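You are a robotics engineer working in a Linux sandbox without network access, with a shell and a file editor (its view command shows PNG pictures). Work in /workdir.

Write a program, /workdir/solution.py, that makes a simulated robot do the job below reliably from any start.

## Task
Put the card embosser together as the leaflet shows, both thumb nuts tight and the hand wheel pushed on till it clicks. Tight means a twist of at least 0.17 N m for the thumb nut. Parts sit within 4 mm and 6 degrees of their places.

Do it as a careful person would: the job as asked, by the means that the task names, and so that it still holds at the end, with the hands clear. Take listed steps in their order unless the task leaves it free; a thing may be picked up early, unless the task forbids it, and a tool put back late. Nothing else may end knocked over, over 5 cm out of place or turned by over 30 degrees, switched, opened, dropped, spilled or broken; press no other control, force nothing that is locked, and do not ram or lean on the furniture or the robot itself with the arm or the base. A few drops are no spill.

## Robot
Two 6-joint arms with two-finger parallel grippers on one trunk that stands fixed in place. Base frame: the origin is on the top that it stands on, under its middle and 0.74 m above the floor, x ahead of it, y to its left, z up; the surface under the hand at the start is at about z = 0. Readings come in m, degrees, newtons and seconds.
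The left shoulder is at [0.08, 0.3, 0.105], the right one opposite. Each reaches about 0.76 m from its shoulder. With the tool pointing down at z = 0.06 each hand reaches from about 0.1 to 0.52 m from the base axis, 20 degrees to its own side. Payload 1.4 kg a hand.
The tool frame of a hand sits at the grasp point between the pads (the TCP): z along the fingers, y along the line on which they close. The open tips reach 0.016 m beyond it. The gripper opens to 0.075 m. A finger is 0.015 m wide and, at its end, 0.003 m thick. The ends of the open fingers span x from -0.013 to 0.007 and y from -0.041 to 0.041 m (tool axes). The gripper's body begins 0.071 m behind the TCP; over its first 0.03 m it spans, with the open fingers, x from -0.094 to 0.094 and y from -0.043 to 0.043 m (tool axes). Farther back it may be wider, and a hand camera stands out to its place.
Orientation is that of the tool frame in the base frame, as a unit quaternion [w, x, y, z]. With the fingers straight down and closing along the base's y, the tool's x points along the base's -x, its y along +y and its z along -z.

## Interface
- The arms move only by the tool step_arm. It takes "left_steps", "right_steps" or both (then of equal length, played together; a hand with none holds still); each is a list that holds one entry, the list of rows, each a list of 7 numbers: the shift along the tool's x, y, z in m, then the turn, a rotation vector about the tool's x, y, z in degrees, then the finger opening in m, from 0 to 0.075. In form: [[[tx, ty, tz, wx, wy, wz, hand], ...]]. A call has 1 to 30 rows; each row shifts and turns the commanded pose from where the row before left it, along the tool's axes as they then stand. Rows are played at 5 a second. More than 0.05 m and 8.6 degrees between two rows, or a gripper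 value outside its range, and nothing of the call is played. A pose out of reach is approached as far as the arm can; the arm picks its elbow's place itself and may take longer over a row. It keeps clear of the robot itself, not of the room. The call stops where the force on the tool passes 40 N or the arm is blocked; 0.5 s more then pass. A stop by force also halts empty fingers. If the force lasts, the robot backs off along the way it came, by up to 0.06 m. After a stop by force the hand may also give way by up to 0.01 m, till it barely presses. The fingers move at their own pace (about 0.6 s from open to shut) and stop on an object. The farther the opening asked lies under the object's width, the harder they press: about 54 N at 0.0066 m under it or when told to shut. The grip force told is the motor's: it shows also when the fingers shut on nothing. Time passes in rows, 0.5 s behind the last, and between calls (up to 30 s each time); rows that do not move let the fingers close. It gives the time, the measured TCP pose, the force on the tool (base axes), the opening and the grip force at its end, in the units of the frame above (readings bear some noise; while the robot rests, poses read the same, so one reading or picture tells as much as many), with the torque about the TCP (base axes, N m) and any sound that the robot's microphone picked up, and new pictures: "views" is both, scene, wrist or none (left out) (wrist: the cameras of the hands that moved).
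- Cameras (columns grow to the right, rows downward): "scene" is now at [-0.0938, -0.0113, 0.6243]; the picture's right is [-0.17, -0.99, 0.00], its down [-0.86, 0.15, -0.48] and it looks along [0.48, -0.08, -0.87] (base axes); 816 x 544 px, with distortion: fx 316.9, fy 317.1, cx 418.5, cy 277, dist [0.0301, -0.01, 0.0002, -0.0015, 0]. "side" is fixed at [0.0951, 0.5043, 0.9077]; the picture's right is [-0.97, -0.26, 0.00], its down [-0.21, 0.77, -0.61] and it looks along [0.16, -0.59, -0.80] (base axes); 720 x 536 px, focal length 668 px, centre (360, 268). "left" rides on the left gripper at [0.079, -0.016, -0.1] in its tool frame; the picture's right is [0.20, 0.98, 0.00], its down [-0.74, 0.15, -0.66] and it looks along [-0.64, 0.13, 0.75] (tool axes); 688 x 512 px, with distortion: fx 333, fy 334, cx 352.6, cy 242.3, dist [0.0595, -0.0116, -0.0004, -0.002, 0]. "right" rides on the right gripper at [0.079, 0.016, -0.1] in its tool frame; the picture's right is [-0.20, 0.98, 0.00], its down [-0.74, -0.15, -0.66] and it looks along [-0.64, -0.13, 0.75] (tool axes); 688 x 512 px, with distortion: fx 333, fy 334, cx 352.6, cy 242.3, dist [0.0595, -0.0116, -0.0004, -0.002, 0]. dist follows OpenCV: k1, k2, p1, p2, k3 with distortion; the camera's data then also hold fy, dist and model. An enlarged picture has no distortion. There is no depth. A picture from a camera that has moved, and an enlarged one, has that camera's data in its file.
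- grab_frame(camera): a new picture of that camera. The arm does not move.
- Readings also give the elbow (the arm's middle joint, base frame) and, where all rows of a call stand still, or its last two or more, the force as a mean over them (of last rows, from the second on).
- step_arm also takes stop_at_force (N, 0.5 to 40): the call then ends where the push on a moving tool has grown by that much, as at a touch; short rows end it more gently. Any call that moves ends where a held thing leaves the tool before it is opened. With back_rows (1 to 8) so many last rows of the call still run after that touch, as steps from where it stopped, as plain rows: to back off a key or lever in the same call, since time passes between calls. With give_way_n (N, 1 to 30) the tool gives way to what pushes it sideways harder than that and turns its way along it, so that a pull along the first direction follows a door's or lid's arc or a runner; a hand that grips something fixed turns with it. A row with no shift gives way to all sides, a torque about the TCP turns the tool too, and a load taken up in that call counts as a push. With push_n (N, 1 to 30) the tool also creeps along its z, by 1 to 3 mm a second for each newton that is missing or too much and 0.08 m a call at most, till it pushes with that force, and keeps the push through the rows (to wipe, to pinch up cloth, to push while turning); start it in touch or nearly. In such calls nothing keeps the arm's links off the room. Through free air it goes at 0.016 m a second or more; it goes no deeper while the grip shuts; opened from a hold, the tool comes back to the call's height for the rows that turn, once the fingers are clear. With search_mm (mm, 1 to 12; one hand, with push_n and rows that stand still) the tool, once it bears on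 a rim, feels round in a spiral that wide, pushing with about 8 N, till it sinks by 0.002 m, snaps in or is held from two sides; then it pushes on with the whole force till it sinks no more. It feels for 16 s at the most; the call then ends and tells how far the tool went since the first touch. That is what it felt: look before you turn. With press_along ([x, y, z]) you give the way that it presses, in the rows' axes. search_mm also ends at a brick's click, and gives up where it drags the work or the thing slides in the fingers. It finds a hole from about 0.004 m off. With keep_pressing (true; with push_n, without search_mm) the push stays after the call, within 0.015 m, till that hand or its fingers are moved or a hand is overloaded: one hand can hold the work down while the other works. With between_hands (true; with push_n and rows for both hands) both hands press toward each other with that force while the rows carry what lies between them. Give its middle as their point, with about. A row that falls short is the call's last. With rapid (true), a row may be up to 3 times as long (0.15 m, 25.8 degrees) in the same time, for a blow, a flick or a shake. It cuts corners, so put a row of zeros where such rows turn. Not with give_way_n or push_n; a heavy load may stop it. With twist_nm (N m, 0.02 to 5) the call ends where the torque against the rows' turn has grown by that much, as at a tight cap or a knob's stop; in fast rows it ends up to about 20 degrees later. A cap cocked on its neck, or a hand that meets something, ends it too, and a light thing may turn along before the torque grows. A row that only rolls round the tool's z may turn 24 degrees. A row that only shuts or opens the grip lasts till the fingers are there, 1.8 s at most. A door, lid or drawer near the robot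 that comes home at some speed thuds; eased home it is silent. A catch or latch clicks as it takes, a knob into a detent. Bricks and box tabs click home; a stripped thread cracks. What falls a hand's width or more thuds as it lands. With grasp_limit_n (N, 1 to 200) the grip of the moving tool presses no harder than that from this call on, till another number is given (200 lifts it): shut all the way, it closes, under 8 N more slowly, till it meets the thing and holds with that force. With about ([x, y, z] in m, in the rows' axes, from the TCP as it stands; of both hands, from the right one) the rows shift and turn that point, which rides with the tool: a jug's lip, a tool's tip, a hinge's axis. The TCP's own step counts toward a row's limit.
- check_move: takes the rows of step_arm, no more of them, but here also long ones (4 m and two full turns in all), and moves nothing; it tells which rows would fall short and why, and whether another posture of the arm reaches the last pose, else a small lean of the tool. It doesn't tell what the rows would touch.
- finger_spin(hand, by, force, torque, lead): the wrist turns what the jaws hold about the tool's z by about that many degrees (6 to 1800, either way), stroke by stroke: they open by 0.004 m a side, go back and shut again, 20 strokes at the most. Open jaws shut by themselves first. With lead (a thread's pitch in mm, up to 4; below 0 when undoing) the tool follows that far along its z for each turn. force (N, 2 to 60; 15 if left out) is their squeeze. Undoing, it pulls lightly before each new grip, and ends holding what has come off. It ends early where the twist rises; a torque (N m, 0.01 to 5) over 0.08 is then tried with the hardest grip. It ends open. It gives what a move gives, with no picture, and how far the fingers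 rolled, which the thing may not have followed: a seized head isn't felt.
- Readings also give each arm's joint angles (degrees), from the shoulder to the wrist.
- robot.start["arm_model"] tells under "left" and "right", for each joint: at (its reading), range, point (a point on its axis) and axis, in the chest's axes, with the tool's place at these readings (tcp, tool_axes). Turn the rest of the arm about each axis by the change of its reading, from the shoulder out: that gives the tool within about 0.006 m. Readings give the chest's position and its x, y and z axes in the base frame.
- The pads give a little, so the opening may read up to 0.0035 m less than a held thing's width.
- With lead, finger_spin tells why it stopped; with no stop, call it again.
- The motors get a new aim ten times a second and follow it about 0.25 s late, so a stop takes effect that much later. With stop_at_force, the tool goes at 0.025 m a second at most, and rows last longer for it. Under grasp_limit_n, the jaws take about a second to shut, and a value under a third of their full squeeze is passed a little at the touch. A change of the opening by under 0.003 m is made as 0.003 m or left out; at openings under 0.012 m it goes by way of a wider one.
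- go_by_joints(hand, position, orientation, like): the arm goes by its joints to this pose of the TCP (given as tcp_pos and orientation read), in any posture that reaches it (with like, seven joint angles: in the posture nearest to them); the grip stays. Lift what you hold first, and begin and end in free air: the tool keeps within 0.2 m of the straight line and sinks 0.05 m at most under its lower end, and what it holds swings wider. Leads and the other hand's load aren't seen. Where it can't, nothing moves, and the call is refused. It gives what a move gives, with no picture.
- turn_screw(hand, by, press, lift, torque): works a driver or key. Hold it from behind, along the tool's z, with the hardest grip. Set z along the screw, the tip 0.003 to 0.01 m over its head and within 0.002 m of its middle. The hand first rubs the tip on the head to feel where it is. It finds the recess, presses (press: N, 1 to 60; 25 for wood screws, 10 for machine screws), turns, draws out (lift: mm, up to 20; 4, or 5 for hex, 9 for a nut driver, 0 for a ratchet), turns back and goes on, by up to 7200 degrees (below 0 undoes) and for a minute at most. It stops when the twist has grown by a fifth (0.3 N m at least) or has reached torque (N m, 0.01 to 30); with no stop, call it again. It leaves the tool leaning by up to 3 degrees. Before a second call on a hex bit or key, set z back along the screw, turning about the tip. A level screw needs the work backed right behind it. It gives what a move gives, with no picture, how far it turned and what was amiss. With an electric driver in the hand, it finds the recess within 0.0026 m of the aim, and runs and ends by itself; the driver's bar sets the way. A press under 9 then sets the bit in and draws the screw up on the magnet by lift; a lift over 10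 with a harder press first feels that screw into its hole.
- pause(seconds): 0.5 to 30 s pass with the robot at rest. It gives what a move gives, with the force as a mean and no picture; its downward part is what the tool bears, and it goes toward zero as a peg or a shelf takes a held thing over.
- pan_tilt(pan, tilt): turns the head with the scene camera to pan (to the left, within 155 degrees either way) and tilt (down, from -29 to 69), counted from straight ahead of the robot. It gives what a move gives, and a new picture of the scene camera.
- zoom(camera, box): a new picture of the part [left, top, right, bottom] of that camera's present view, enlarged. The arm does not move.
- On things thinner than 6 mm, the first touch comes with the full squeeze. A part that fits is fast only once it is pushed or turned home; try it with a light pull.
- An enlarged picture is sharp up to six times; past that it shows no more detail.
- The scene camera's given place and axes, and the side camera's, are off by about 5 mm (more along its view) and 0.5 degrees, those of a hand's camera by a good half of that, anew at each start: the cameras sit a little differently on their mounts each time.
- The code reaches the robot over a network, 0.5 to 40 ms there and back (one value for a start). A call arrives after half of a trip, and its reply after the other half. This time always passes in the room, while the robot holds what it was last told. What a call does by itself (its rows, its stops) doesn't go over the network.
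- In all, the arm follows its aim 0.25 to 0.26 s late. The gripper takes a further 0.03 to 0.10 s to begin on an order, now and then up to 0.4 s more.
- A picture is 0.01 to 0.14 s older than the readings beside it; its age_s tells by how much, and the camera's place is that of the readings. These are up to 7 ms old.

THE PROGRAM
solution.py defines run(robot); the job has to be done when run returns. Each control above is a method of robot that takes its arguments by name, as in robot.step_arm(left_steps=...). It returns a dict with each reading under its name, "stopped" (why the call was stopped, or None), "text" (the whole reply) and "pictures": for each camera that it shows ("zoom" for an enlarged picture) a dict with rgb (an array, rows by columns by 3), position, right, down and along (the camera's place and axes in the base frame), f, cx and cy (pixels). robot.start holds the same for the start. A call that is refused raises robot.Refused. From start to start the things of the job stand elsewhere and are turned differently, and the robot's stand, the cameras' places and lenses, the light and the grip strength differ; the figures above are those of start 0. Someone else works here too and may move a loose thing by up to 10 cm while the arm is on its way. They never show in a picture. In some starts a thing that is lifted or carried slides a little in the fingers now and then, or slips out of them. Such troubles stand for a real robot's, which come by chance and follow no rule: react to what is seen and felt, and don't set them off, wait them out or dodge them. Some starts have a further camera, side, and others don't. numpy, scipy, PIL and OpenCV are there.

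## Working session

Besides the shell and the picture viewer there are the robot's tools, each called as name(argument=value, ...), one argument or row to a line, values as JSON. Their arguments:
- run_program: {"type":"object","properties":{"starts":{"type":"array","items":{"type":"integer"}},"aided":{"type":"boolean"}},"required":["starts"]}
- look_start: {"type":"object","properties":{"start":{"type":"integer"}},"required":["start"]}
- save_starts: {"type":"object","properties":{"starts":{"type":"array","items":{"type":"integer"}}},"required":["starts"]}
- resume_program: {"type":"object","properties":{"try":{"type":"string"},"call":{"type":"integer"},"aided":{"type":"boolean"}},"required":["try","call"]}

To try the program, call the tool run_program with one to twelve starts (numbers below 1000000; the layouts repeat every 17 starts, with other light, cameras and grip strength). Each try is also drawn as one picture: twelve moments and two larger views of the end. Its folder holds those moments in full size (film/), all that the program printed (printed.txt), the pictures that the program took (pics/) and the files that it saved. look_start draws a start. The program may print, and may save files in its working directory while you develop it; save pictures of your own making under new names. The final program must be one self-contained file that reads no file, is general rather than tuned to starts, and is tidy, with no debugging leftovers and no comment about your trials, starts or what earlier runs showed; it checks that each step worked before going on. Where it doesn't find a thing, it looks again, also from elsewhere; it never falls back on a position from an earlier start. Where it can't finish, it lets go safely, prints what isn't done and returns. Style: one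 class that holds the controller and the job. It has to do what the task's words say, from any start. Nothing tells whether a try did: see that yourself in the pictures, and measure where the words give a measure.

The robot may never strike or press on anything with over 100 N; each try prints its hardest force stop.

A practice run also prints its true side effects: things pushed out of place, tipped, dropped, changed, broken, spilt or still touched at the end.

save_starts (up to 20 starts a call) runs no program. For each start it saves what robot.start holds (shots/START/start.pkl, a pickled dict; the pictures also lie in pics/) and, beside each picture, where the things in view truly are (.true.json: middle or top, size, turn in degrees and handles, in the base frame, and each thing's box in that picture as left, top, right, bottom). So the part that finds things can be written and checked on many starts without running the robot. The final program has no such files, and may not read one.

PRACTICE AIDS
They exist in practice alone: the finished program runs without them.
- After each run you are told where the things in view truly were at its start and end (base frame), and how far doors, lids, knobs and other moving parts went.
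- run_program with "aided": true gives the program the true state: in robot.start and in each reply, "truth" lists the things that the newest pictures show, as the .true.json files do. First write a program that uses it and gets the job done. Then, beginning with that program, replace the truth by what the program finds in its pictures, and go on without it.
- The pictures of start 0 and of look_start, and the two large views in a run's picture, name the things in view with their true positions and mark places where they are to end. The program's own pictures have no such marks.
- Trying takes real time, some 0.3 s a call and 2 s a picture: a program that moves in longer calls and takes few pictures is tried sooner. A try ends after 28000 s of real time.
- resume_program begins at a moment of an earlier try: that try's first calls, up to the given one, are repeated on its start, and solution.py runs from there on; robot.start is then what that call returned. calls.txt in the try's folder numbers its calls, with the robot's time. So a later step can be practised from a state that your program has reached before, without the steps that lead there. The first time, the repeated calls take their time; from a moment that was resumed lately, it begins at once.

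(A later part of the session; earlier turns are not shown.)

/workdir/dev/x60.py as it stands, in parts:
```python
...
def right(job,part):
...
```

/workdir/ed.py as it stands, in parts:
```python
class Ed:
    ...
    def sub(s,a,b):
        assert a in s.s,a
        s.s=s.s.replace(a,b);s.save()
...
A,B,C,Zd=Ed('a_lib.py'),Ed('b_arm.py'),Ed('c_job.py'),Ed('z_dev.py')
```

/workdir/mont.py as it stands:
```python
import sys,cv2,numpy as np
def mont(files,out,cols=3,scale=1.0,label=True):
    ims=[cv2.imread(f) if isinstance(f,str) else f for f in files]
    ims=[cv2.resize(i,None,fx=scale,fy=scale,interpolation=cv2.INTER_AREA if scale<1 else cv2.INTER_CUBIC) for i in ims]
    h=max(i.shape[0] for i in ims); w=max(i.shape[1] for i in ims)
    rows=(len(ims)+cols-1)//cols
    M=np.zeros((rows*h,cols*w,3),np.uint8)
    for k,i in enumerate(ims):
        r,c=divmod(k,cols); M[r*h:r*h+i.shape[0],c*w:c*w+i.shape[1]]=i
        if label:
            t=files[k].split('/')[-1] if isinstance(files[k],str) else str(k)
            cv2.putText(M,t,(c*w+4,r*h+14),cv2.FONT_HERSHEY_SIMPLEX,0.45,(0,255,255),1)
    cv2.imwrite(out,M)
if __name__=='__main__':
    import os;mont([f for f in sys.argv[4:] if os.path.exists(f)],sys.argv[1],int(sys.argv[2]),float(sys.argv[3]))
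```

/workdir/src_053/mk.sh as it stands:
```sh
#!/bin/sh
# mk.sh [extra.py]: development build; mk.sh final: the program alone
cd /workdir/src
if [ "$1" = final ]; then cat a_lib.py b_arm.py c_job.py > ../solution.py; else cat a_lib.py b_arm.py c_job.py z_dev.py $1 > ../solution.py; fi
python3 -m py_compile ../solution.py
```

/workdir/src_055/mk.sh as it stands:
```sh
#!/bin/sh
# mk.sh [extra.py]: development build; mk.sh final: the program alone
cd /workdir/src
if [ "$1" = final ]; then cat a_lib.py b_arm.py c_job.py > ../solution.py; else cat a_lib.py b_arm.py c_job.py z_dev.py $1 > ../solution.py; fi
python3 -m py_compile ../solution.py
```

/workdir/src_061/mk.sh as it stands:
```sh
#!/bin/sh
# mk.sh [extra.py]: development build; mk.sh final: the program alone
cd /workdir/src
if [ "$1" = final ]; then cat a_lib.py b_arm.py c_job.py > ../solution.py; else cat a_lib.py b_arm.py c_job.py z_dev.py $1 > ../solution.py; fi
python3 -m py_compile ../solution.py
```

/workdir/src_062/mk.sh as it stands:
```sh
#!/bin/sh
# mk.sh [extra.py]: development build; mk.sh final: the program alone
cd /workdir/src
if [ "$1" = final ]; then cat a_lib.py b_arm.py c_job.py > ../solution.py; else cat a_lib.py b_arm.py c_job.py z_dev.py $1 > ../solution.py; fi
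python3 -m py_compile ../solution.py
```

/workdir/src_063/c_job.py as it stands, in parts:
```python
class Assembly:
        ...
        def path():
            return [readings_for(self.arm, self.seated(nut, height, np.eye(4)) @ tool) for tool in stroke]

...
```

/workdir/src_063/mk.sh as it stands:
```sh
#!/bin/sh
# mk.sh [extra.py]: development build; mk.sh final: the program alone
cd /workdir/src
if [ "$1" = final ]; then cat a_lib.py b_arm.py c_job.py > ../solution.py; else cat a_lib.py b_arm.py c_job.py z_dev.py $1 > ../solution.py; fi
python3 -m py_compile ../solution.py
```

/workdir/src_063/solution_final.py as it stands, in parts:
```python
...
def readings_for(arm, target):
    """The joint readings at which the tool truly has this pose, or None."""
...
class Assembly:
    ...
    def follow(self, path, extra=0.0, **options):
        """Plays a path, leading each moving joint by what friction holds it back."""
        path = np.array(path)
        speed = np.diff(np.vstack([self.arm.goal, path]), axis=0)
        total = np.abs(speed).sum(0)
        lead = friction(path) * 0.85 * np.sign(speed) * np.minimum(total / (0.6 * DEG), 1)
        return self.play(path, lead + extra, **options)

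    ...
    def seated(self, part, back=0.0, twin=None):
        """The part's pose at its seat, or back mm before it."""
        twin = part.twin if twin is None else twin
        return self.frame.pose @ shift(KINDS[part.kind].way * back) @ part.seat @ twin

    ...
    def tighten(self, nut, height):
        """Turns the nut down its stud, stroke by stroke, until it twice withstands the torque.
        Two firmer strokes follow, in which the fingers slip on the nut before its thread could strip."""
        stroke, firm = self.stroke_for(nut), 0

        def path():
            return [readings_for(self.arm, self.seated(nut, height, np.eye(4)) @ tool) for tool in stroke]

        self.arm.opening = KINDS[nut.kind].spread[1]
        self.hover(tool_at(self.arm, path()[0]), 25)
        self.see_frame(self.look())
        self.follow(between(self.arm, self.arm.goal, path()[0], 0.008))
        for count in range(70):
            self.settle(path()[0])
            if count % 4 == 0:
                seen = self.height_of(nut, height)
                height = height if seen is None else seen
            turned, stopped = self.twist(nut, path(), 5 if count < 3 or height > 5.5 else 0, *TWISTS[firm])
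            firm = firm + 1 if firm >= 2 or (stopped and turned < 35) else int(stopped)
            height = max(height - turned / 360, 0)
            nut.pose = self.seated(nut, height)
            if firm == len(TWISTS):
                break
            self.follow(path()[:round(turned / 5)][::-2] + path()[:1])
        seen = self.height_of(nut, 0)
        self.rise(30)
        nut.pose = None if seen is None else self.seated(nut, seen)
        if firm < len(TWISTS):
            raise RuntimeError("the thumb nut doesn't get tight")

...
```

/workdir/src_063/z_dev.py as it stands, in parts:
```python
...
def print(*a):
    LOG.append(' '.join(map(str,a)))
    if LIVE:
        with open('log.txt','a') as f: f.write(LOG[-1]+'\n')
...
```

View /workdir/v/m.png

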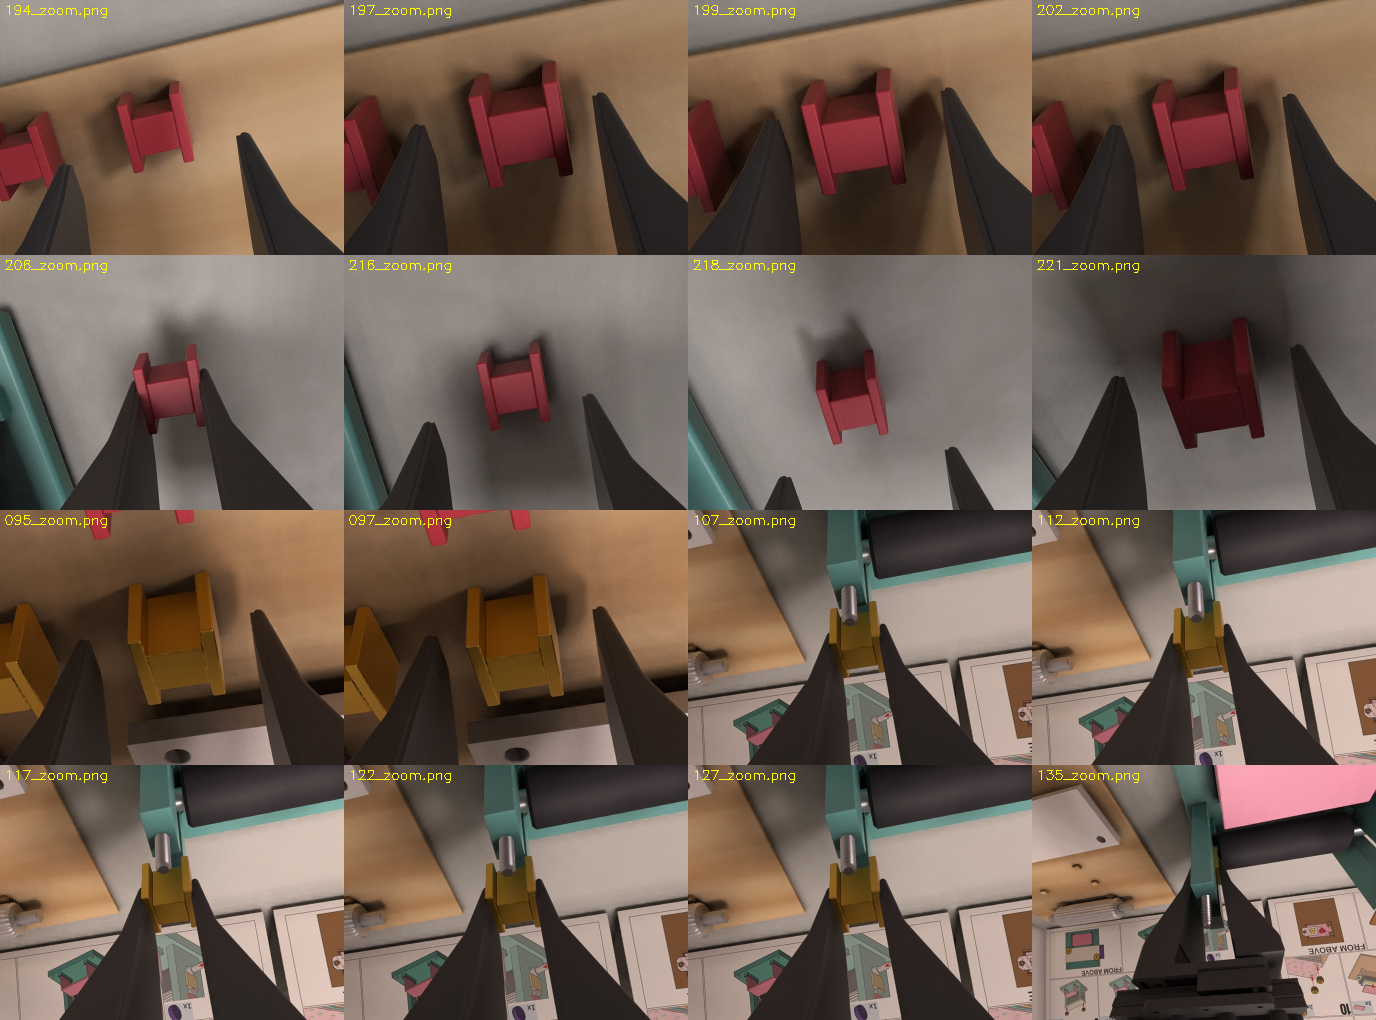

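```bash
cd /workdir && r=runs/063_start232; python3 - <<'E'
import glob,os
from mont import mont
r='runs/063_start232'
calls=[l.split() for l in open(r+'/calls.txt')]
z=[int(c[0]) for c in calls if c[3]=='zoom'];p=sorted(glob.glob(r+'/pics/*_zoom.png'),key=lambda f:int(os.path.basename(f).split('_')[0]))
print(len(z),len(p));m=dict(zip(z,p))
for g in (216,431,437,468,571,593,604,611,618,628,634,640):
    print(g,[(c[0],c[1],c[3][:4]) for c in calls[g-5:g+2]])
pick=[]
for g in (216,571):
    i=max(k for k,c in enumerate(z) if c<g);pick+=p[i-1:i+3];print(z[i-1:i+3])
mont(pick,'v/m.png',4,0.5)
E
tail -22 $r/calls.txt | tr '\n' ';'
```

```text
169 169
216 [('212', '500.8', 'zoom'), ('213', '502.0', 'step'), ('214', '503.6', 'step'), ('215', '507.4', 'step'), ('216', '508.1', 'go_b'), ('217', '508.8', 'step'), ('218', '509.8', 'step')]
431 [('427', '1118.8', 'step'), ('428', '1120.1', 'step'), ('429', '1123.8', 'step'), ('430', '1124.9', 'step'), ('431', '1125.6', 'go_b'), ('432', '1127.3', 'step'), ('433', '1133.9', 'step')]
437 [('433', '1133.9', 'step'), ('434', '1135.4', 'step'), ('435', '1136.6', 'step'), ('436', '1137.5', 'step'), ('437', '1138.2', 'go_b'), ('438', '1139.2', 'step'), ('439', '1145.7', 'step')]
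468 [('464', '1215.2', 'zoom'), ('465', '1215.6', 'zoom'), ('466', '1215.7', 'zoom'), ('467', '1217.1', 'step'), ('468', '1217.8', 'go_b'), ('469', '1224.3', 'step'), ('470', '1225.5', 'step')]
571 [('567', '1536.6', 'step'), ('568', '1538.1', 'step'), ('569', '1540.7', 'step'), ('570', '1541.8', 'step'), ('571', '1542.5', 'go_b'), ('572', '1544.3', 'step'), ('573', '1550.8', 'step')]
593 [('589', '1612.0', 'step'), ('590', '1613.3', 'step'), ('591', '1617.9', 'step'), ('592', '1619.0', 'step'), ('593', '1619.8', 'go_b'), ('594', '1622.8', 'step'), ('595', '1629.4', 'step')]
604 [('600', '1649.8', 'step'), ('601', '1651.2', 'step'), ('602', '1657.7', 'step'), ('603', '1658.8', 'step'), ('604', '1659.5', 'go_b'), ('605', '1663.7', 'step'), ('606', '1670.2', 'step')]
611 [('607', '1670.2', 'zoom'), ('608', '1671.9', 'step'), ('609', '1674.2', 'step'), ('610', '1675.3', 'step'), ('611', '1676.0', 'go_b'), ('612', '1677.3', 'step'), ('613', '1683.9', 'step')]
618 [('614', '1685.2', 'step'), ('615', '1693.7', 'step'), ('616', '1694.9', 'step'), ('617', '1696.0', 'step'), ('618', '1696.8', 'go_b'), ('619', '1698.5', 'step'), ('620', '1702.8', 'step')]
628 [('624', '1710.9', 'zoom'), ('625', '1712.8', 'step'), ('626', '1715.5', 'step'), ('627', '1716.7', 'step'), ('628', '1717.4', 'go_b'), ('629', '1719.6', 'step'), ('630', '1726.1', 'step')]
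634 [('630', '1726.1', 'step'), ('631', '1727.4', 'step'), ('632', '1731.9', 'step'), ('633', '1732.8', 'step'), ('634', '1733.5', 'go_b'), ('635', '1736.5', 'step'), ('636', '1743.0', 'step')]
640 [('636', '1743.0', 'step'), ('637', '1744.3', 'step'), ('638', '1746.3', 'step'), ('639', '1747.5', 'step'), ('640', '1748.2', 'go_b'), ('641', '1749.5', 'step'), ('642', '1756.1', 'step')]
[210, 212, 220, 222]
[541, 562, 584, 607]
667 1827.8 s step_arm;668 1827.8 s zoom;669 1834.9 s step_arm;670 1834.9 s zoom;671 1841.9 s step_arm;672 1841.9 s zoom;673 1849.0 s step_arm;674 1849.0 s zoom;675 1856.0 s step_arm;676 1856.0 s zoom;677 1863.0 s step_arm;678 1863.8 s step_arm;679 1863.8 s zoom;680 1870.8 s step_arm;681 1877.3 s step_arm;682 1878.2 s step_arm;683 1878.9 s step_arm;684 1880.0 s step_arm;685 1882.6 s step_arm;686 1882.6 s zoom;687 1888.0 s step_arm;688 1891.3 s step_arm;
```

View /workdir/v/m.png

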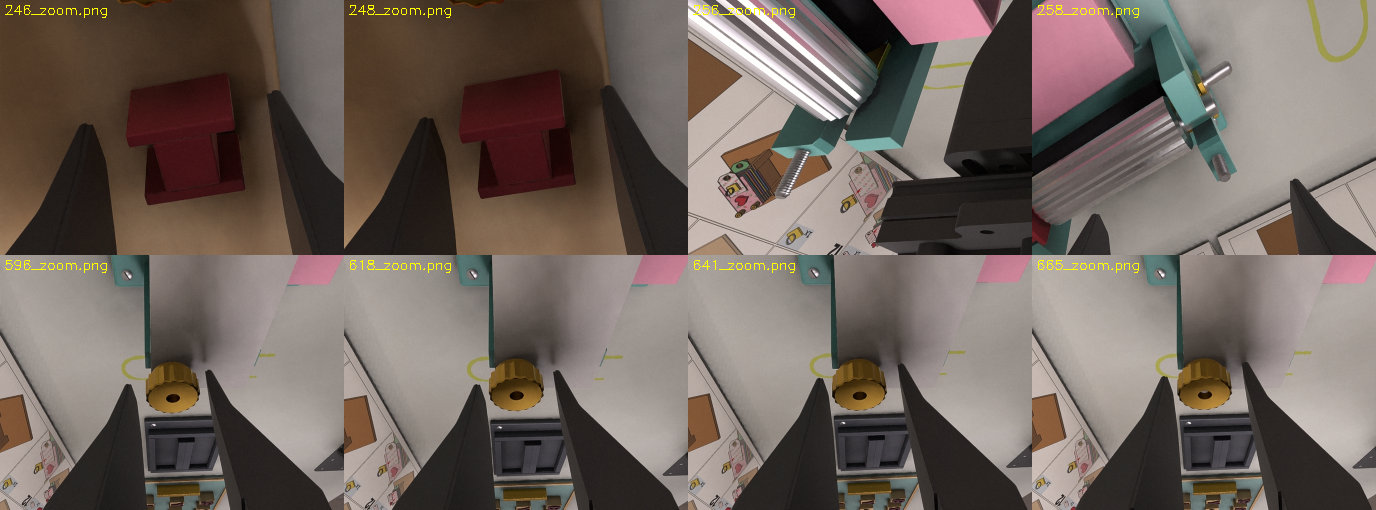

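```bash
cd /workdir && sed -n 456,476p runs/063_start232/calls.txt | tr '\n' ';'; echo; sed -n 610,626p runs/063_start232/calls.txt | tr '\n' ';'; cat > solution.py <<'E'
import cv2
def run(robot):
    print('\n'.join(l[:420] for l in robot.start['text'].split('\n') if not l.startswith(('left_','chest','head'))))
    for cam in ('right','scene'):
        cv2.imwrite(cam+'.png',robot.grab_frame(camera=cam)['pictures'][cam]['rgb'][:,:,::-1])
E
```

```text
456 1193.2 s step_arm;457 1193.2 s zoom;458 1199.8 s step_arm;459 1199.8 s zoom;460 1201.5 s step_arm;461 1203.1 s step_arm;462 1208.6 s step_arm;463 1215.2 s step_arm;464 1215.2 s zoom;465 1215.6 s zoom;466 1215.7 s zoom;467 1217.1 s step_arm;468 1217.8 s go_by_joints;469 1224.3 s step_arm;470 1225.5 s step_arm;471 1226.6 s step_arm;472 1227.7 s step_arm;473 1227.7 s zoom;474 1228.2 s zoom;475 1229.3 s step_arm;476 1230.3 s step_arm;
610 1675.3 s step_arm;611 1676.0 s go_by_joints;612 1677.3 s step_arm;613 1683.9 s step_arm;614 1685.2 s step_arm;615 1693.7 s step_arm;616 1694.9 s step_arm;617 1696.0 s step_arm;618 1696.8 s go_by_joints;619 1698.5 s step_arm;620 1702.8 s step_arm;621 1702.9 s zoom;622 1704.3 s step_arm;623 1710.9 s step_arm;624 1710.9 s zoom;625 1712.8 s step_arm;626 1715.5 s step_arm;
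```

resume_program(
  try="063_start232",
  call=616,
)

```text
start 232: the program ran to its end; ended at 1695 s after 2 calls; force stops 0; side effects: none; picture: runs/064_start232/film.png
truly, at the start (base frame, m): rubber roller middle [0.383, -0.305, 0.022], turned 171.0 degrees; fluted roller middle [0.443, -0.325, 0.022], turned 171.0 degrees; bearing block middle [0.257, -0.301, 0.016], turned -99.0 degrees; pressure block middle [0.21, -0.294, 0.015], turned -99.0 degrees; bearing block middle [0.249, -0.346, 0.016], turned -99.0 degrees; pressure block middle [0.203, -0.338, 0.015], turned -99.0 degrees; bridge plate middle [0.322, -0.26, 0.018], turned -99.0 degrees; feed table middle [0.238, -0.215, 0.03], turned -99.0 degrees; thumb nut middle [0.244, -0.391, 0.013], turned -99.0 degrees; thumb nut middle [0.194, -0.383, 0.013], turned -99.0 degrees; hand wheel middle [0.301, -0.386, 0.032], turned -9.0 degrees; parts board middle [0.333, -0.302, 0.007], turned -99.0 degrees; tie ribbon middle [0.364, 0.105, 0.001]; leaflet middle [0.634, -0.27, 0.133], turned -90.0 degrees; leaflet middle [0.634, 0.16, 0.133], turned -90.0 degrees; leaflet middle [0.634, 0.59, 0.133], turned -90.0 degrees
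truly, at the end (base frame, m): rubber roller middle [0.38, -0.056, 0.046], turned 0.0 degrees; fluted roller middle [0.38, -0.063, 0.078], turned 180.0 degrees; bearing block middle [0.38, -0.125, 0.062], turned -90.0 degrees; pressure block middle [0.38, -0.125, 0.093], turned -90.0 degrees; bearing block middle [0.38, -0.005, 0.062], turned -90.0 degrees; pressure block middle [0.38, -0.005, 0.093], turned 90.0 degrees; bridge plate middle [0.38, -0.064, 0.106], turned -90.0 degrees; feed table middle [0.326, -0.065, 0.038], turned -90.0 degrees; thumb nut middle [0.363, -0.125, 0.117], turned -131.0 degrees; thumb nut middle [0.397, -0.005, 0.117], turned -142.0 degrees; hand wheel middle [0.301, -0.386, 0.032], turned -9.0 degrees; tie ribbon middle [0.364, 0.105, 0.001]; leaflet middle [0.634, 0.16, 0.133], turned -90.0 degrees; parts board middle [0.333, -0.302, 0.007], turned -99.0 degrees; leaflet middle [0.634, 0.59, 0.133], turned -90.0 degrees; leaflet middle [0.634, -0.27, 0.133], turned -90.0 degrees
t: 1694.9
right_tcp_pos: [0.3885, 0.0118, 0.1388]
right_orientation: [0.153, 0.162, 0.975, 0.017]
right_contact_force: [-1.8, -2.4, -0.9]
right_mean force: [-2.74, -3.49, -2.21]
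right_moment: [0.02, 0.03, 0.06]
right_opening: 0.0359
right_gripper_force: 0.1
right_joint angles: [43.4, 36.7, 0.0, 52.0, 78.9, 102.8, 60.9]
right_elbow: [0.189, -0.178, 0.317]
right joints allow a turn about the tool's z of: [50.0, -190.0]
```

resume_program(
  try="063_start232",
  call=615,
)

```text
start 232: the program ran to its end; ended at 1694 s after 2 calls; force stops 0; side effects: emboss nut is still touched; picture: runs/065_start232/film.png
truly, at the start (base frame, m): rubber roller middle [0.383, -0.305, 0.022], turned 171.0 degrees; fluted roller middle [0.443, -0.325, 0.022], turned 171.0 degrees; bearing block middle [0.257, -0.301, 0.016], turned -99.0 degrees; pressure block middle [0.21, -0.294, 0.015], turned -99.0 degrees; bearing block middle [0.249, -0.346, 0.016], turned -99.0 degrees; pressure block middle [0.203, -0.338, 0.015], turned -99.0 degrees; bridge plate middle [0.322, -0.26, 0.018], turned -99.0 degrees; feed table middle [0.238, -0.215, 0.03], turned -99.0 degrees; thumb nut middle [0.244, -0.391, 0.013], turned -99.0 degrees; thumb nut middle [0.194, -0.383, 0.013], turned -99.0 degrees; hand wheel middle [0.301, -0.386, 0.032], turned -9.0 degrees; parts board middle [0.333, -0.302, 0.007], turned -99.0 degrees; tie ribbon middle [0.364, 0.105, 0.001]; leaflet middle [0.634, -0.27, 0.133], turned -90.0 degrees; leaflet middle [0.634, 0.16, 0.133], turned -90.0 degrees; leaflet middle [0.634, 0.59, 0.133], turned -90.0 degrees
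truly, at the end (base frame, m): rubber roller middle [0.38, -0.056, 0.046], turned 0.0 degrees; fluted roller middle [0.38, -0.063, 0.078], turned 180.0 degrees; bearing block middle [0.38, -0.125, 0.062], turned -90.0 degrees; pressure block middle [0.38, -0.125, 0.093], turned -90.0 degrees; bearing block middle [0.38, -0.005, 0.062], turned -90.0 degrees; pressure block middle [0.38, -0.005, 0.093], turned 90.0 degrees; bridge plate middle [0.38, -0.064, 0.106], turned -90.0 degrees; feed table middle [0.326, -0.065, 0.038], turned -90.0 degrees; thumb nut middle [0.363, -0.125, 0.117], turned -131.0 degrees; thumb nut middle [0.397, -0.005, 0.117], turned -142.0 degrees; hand wheel middle [0.301, -0.386, 0.032], turned -9.0 degrees; tie ribbon middle [0.364, 0.105, 0.001]; leaflet middle [0.634, 0.16, 0.133], turned -90.0 degrees; parts board middle [0.333, -0.302, 0.007], turned -99.0 degrees; leaflet middle [0.634, 0.59, 0.133], turned -90.0 degrees; leaflet middle [0.634, -0.27, 0.133], turned -90.0 degrees
t: 1693.7
right_tcp_pos: [0.3906, 0.0126, 0.1367]
right_orientation: [0.157, 0.143, 0.977, 0.019]
right_contact_force: [-2.5, -4.1, -0.2]
right_moment: [0.14, -0.03, 0.41]
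right_opening: 0.0239
right_gripper_force: 42.3
right_joint angles: [43.4, 36.6, 0.0, 52.7, 77.5, 102.7, 58.6]
right_elbow: [0.189, -0.1781, 0.317]
right joints allow a turn about the tool's z of: [50.0, -190.0]
```

resume_program(
  try="063_start232",
  call=617,
)

```text
start 232: the program ran to its end; ended at 1696 s after 2 calls; force stops 1, the hardest at 40 N; side effects: none; picture: runs/066_start232/film.png
truly, at the start (base frame, m): rubber roller middle [0.383, -0.305, 0.022], turned 171.0 degrees; fluted roller middle [0.443, -0.325, 0.022], turned 171.0 degrees; bearing block middle [0.257, -0.301, 0.016], turned -99.0 degrees; pressure block middle [0.21, -0.294, 0.015], turned -99.0 degrees; bearing block middle [0.249, -0.346, 0.016], turned -99.0 degrees; pressure block middle [0.203, -0.338, 0.015], turned -99.0 degrees; bridge plate middle [0.322, -0.26, 0.018], turned -99.0 degrees; feed table middle [0.238, -0.215, 0.03], turned -99.0 degrees; thumb nut middle [0.244, -0.391, 0.013], turned -99.0 degrees; thumb nut middle [0.194, -0.383, 0.013], turned -99.0 degrees; hand wheel middle [0.301, -0.386, 0.032], turned -9.0 degrees; parts board middle [0.333, -0.302, 0.007], turned -99.0 degrees; tie ribbon middle [0.364, 0.105, 0.001]; leaflet middle [0.634, -0.27, 0.133], turned -90.0 degrees; leaflet middle [0.634, 0.16, 0.133], turned -90.0 degrees; leaflet middle [0.634, 0.59, 0.133], turned -90.0 degrees
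truly, at the end (base frame, m): rubber roller middle [0.38, -0.056, 0.046], turned 0.0 degrees; fluted roller middle [0.38, -0.063, 0.078], turned 180.0 degrees; bearing block middle [0.38, -0.125, 0.062], turned -90.0 degrees; pressure block middle [0.38, -0.125, 0.093], turned -90.0 degrees; bearing block middle [0.38, -0.005, 0.062], turned -90.0 degrees; pressure block middle [0.38, -0.005, 0.093], turned 90.0 degrees; bridge plate middle [0.38, -0.064, 0.106], turned -90.0 degrees; feed table middle [0.326, -0.065, 0.038], turned -90.0 degrees; thumb nut middle [0.363, -0.125, 0.117], turned -131.0 degrees; thumb nut middle [0.397, -0.005, 0.117], turned -142.0 degrees; hand wheel middle [0.301, -0.386, 0.032], turned -9.0 degrees; tie ribbon middle [0.364, 0.105, 0.001]; leaflet middle [0.634, 0.16, 0.133], turned -90.0 degrees; parts board middle [0.333, -0.302, 0.007], turned -99.0 degrees; leaflet middle [0.634, 0.59, 0.133], turned -90.0 degrees; leaflet middle [0.634, -0.27, 0.133], turned -90.0 degrees
t: 1696.0
right_tcp_pos: [0.3888, 0.0107, 0.135]
right_orientation: [0.152, 0.117, 0.981, 0.018]
right_contact_force: [-0.8, -0.9, 0.8]
right_moment: [-0.05, 0.0, 0.05]
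right_opening: 0.0359
right_gripper_force: 0.0
right_joint angles: [43.3, 36.5, 0.0, 53.3, 77.3, 102.0, 55.5]
right_elbow: [0.189, -0.1791, 0.317]
right joints allow a turn about the tool's z of: [60.0, -180.0]
stops so far: 1, the hardest at 40 N
stopped in row 4 (right hand): the force on the tool passed its limit at 40 N (the readings are from after the stop); the commanded pose is now the measured one
```

```bash
cd /workdir && ./mk.sh final && md5sum solution.py src_063/solution_final.py && python3 - <<'E'
import cv2
from mont import mont
mont([cv2.imread(f'runs/{r}_start232/right.png')[60:300,200:500] for r in ('065','064','066')],'v/m.png',3,1.5)
E
```

```text
46b94951654218d74c91d7c6b7d3c7d0  solution.py
46b94951654218d74c91d7c6b7d3c7d0  src_063/solution_final.py
```

View /workdir/v/m.png

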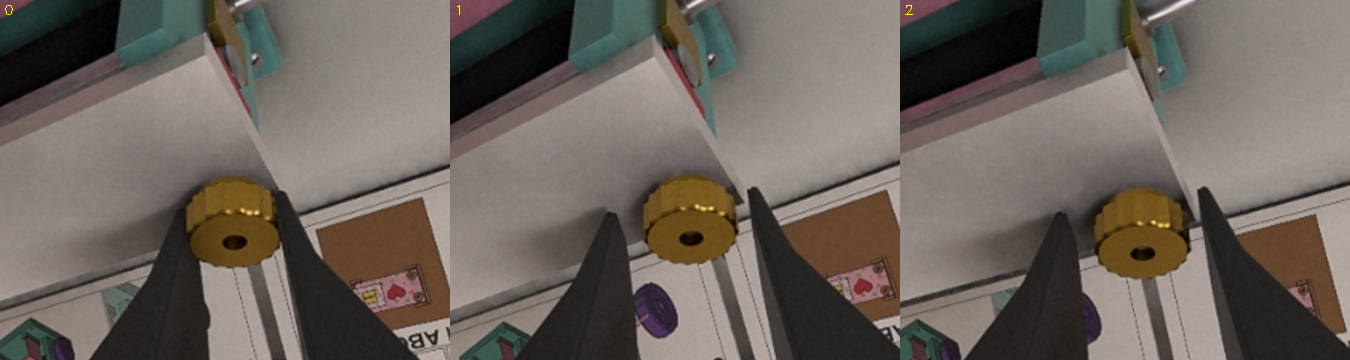

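```bash
cd /workdir && python3 - <<'E'
from ed import *
C.sub('''        def path():
            return [readings_for(self.arm, self.seated(nut, height, np.eye(4)) @ tool) for tool in stroke]
''','''        def path(lift=0):
            return [readings_for(self.arm, self.seated(nut, height + lift, np.eye(4)) @ tool) for tool in stroke]
''')
C.sub('''            self.follow(path()[:round(turned / 5)][::-2] + path()[:1])
''','''            above = path(5)  # the fingertips swing back well clear of the bridge plate
            self.follow(above[:round(turned / 5)][::-2] + above[:1])
''')
E
./mk.sh final && awk 'length>120{print FNR": "length}' solution.py; diff src_063/solution_final.py solution.py; md5sum solution.py
```

```text
1648,1649c1648,1649
<         def path():
<             return [readings_for(self.arm, self.seated(nut, height, np.eye(4)) @ tool) for tool in stroke]
---
>         def path(lift=0):
>             return [readings_for(self.arm, self.seated(nut, height + lift, np.eye(4)) @ tool) for tool in stroke]
1666c1666,1667
<             self.follow(path()[:round(turned / 5)][::-2] + path()[:1])
---
>             above = path(5)  # the fingertips swing back well clear of the bridge plate
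>             self.follow(above[:round(turned / 5)][::-2] + above[:1])
34cc2bf3447f96ad268a885242c8fdf0  solution.py
```

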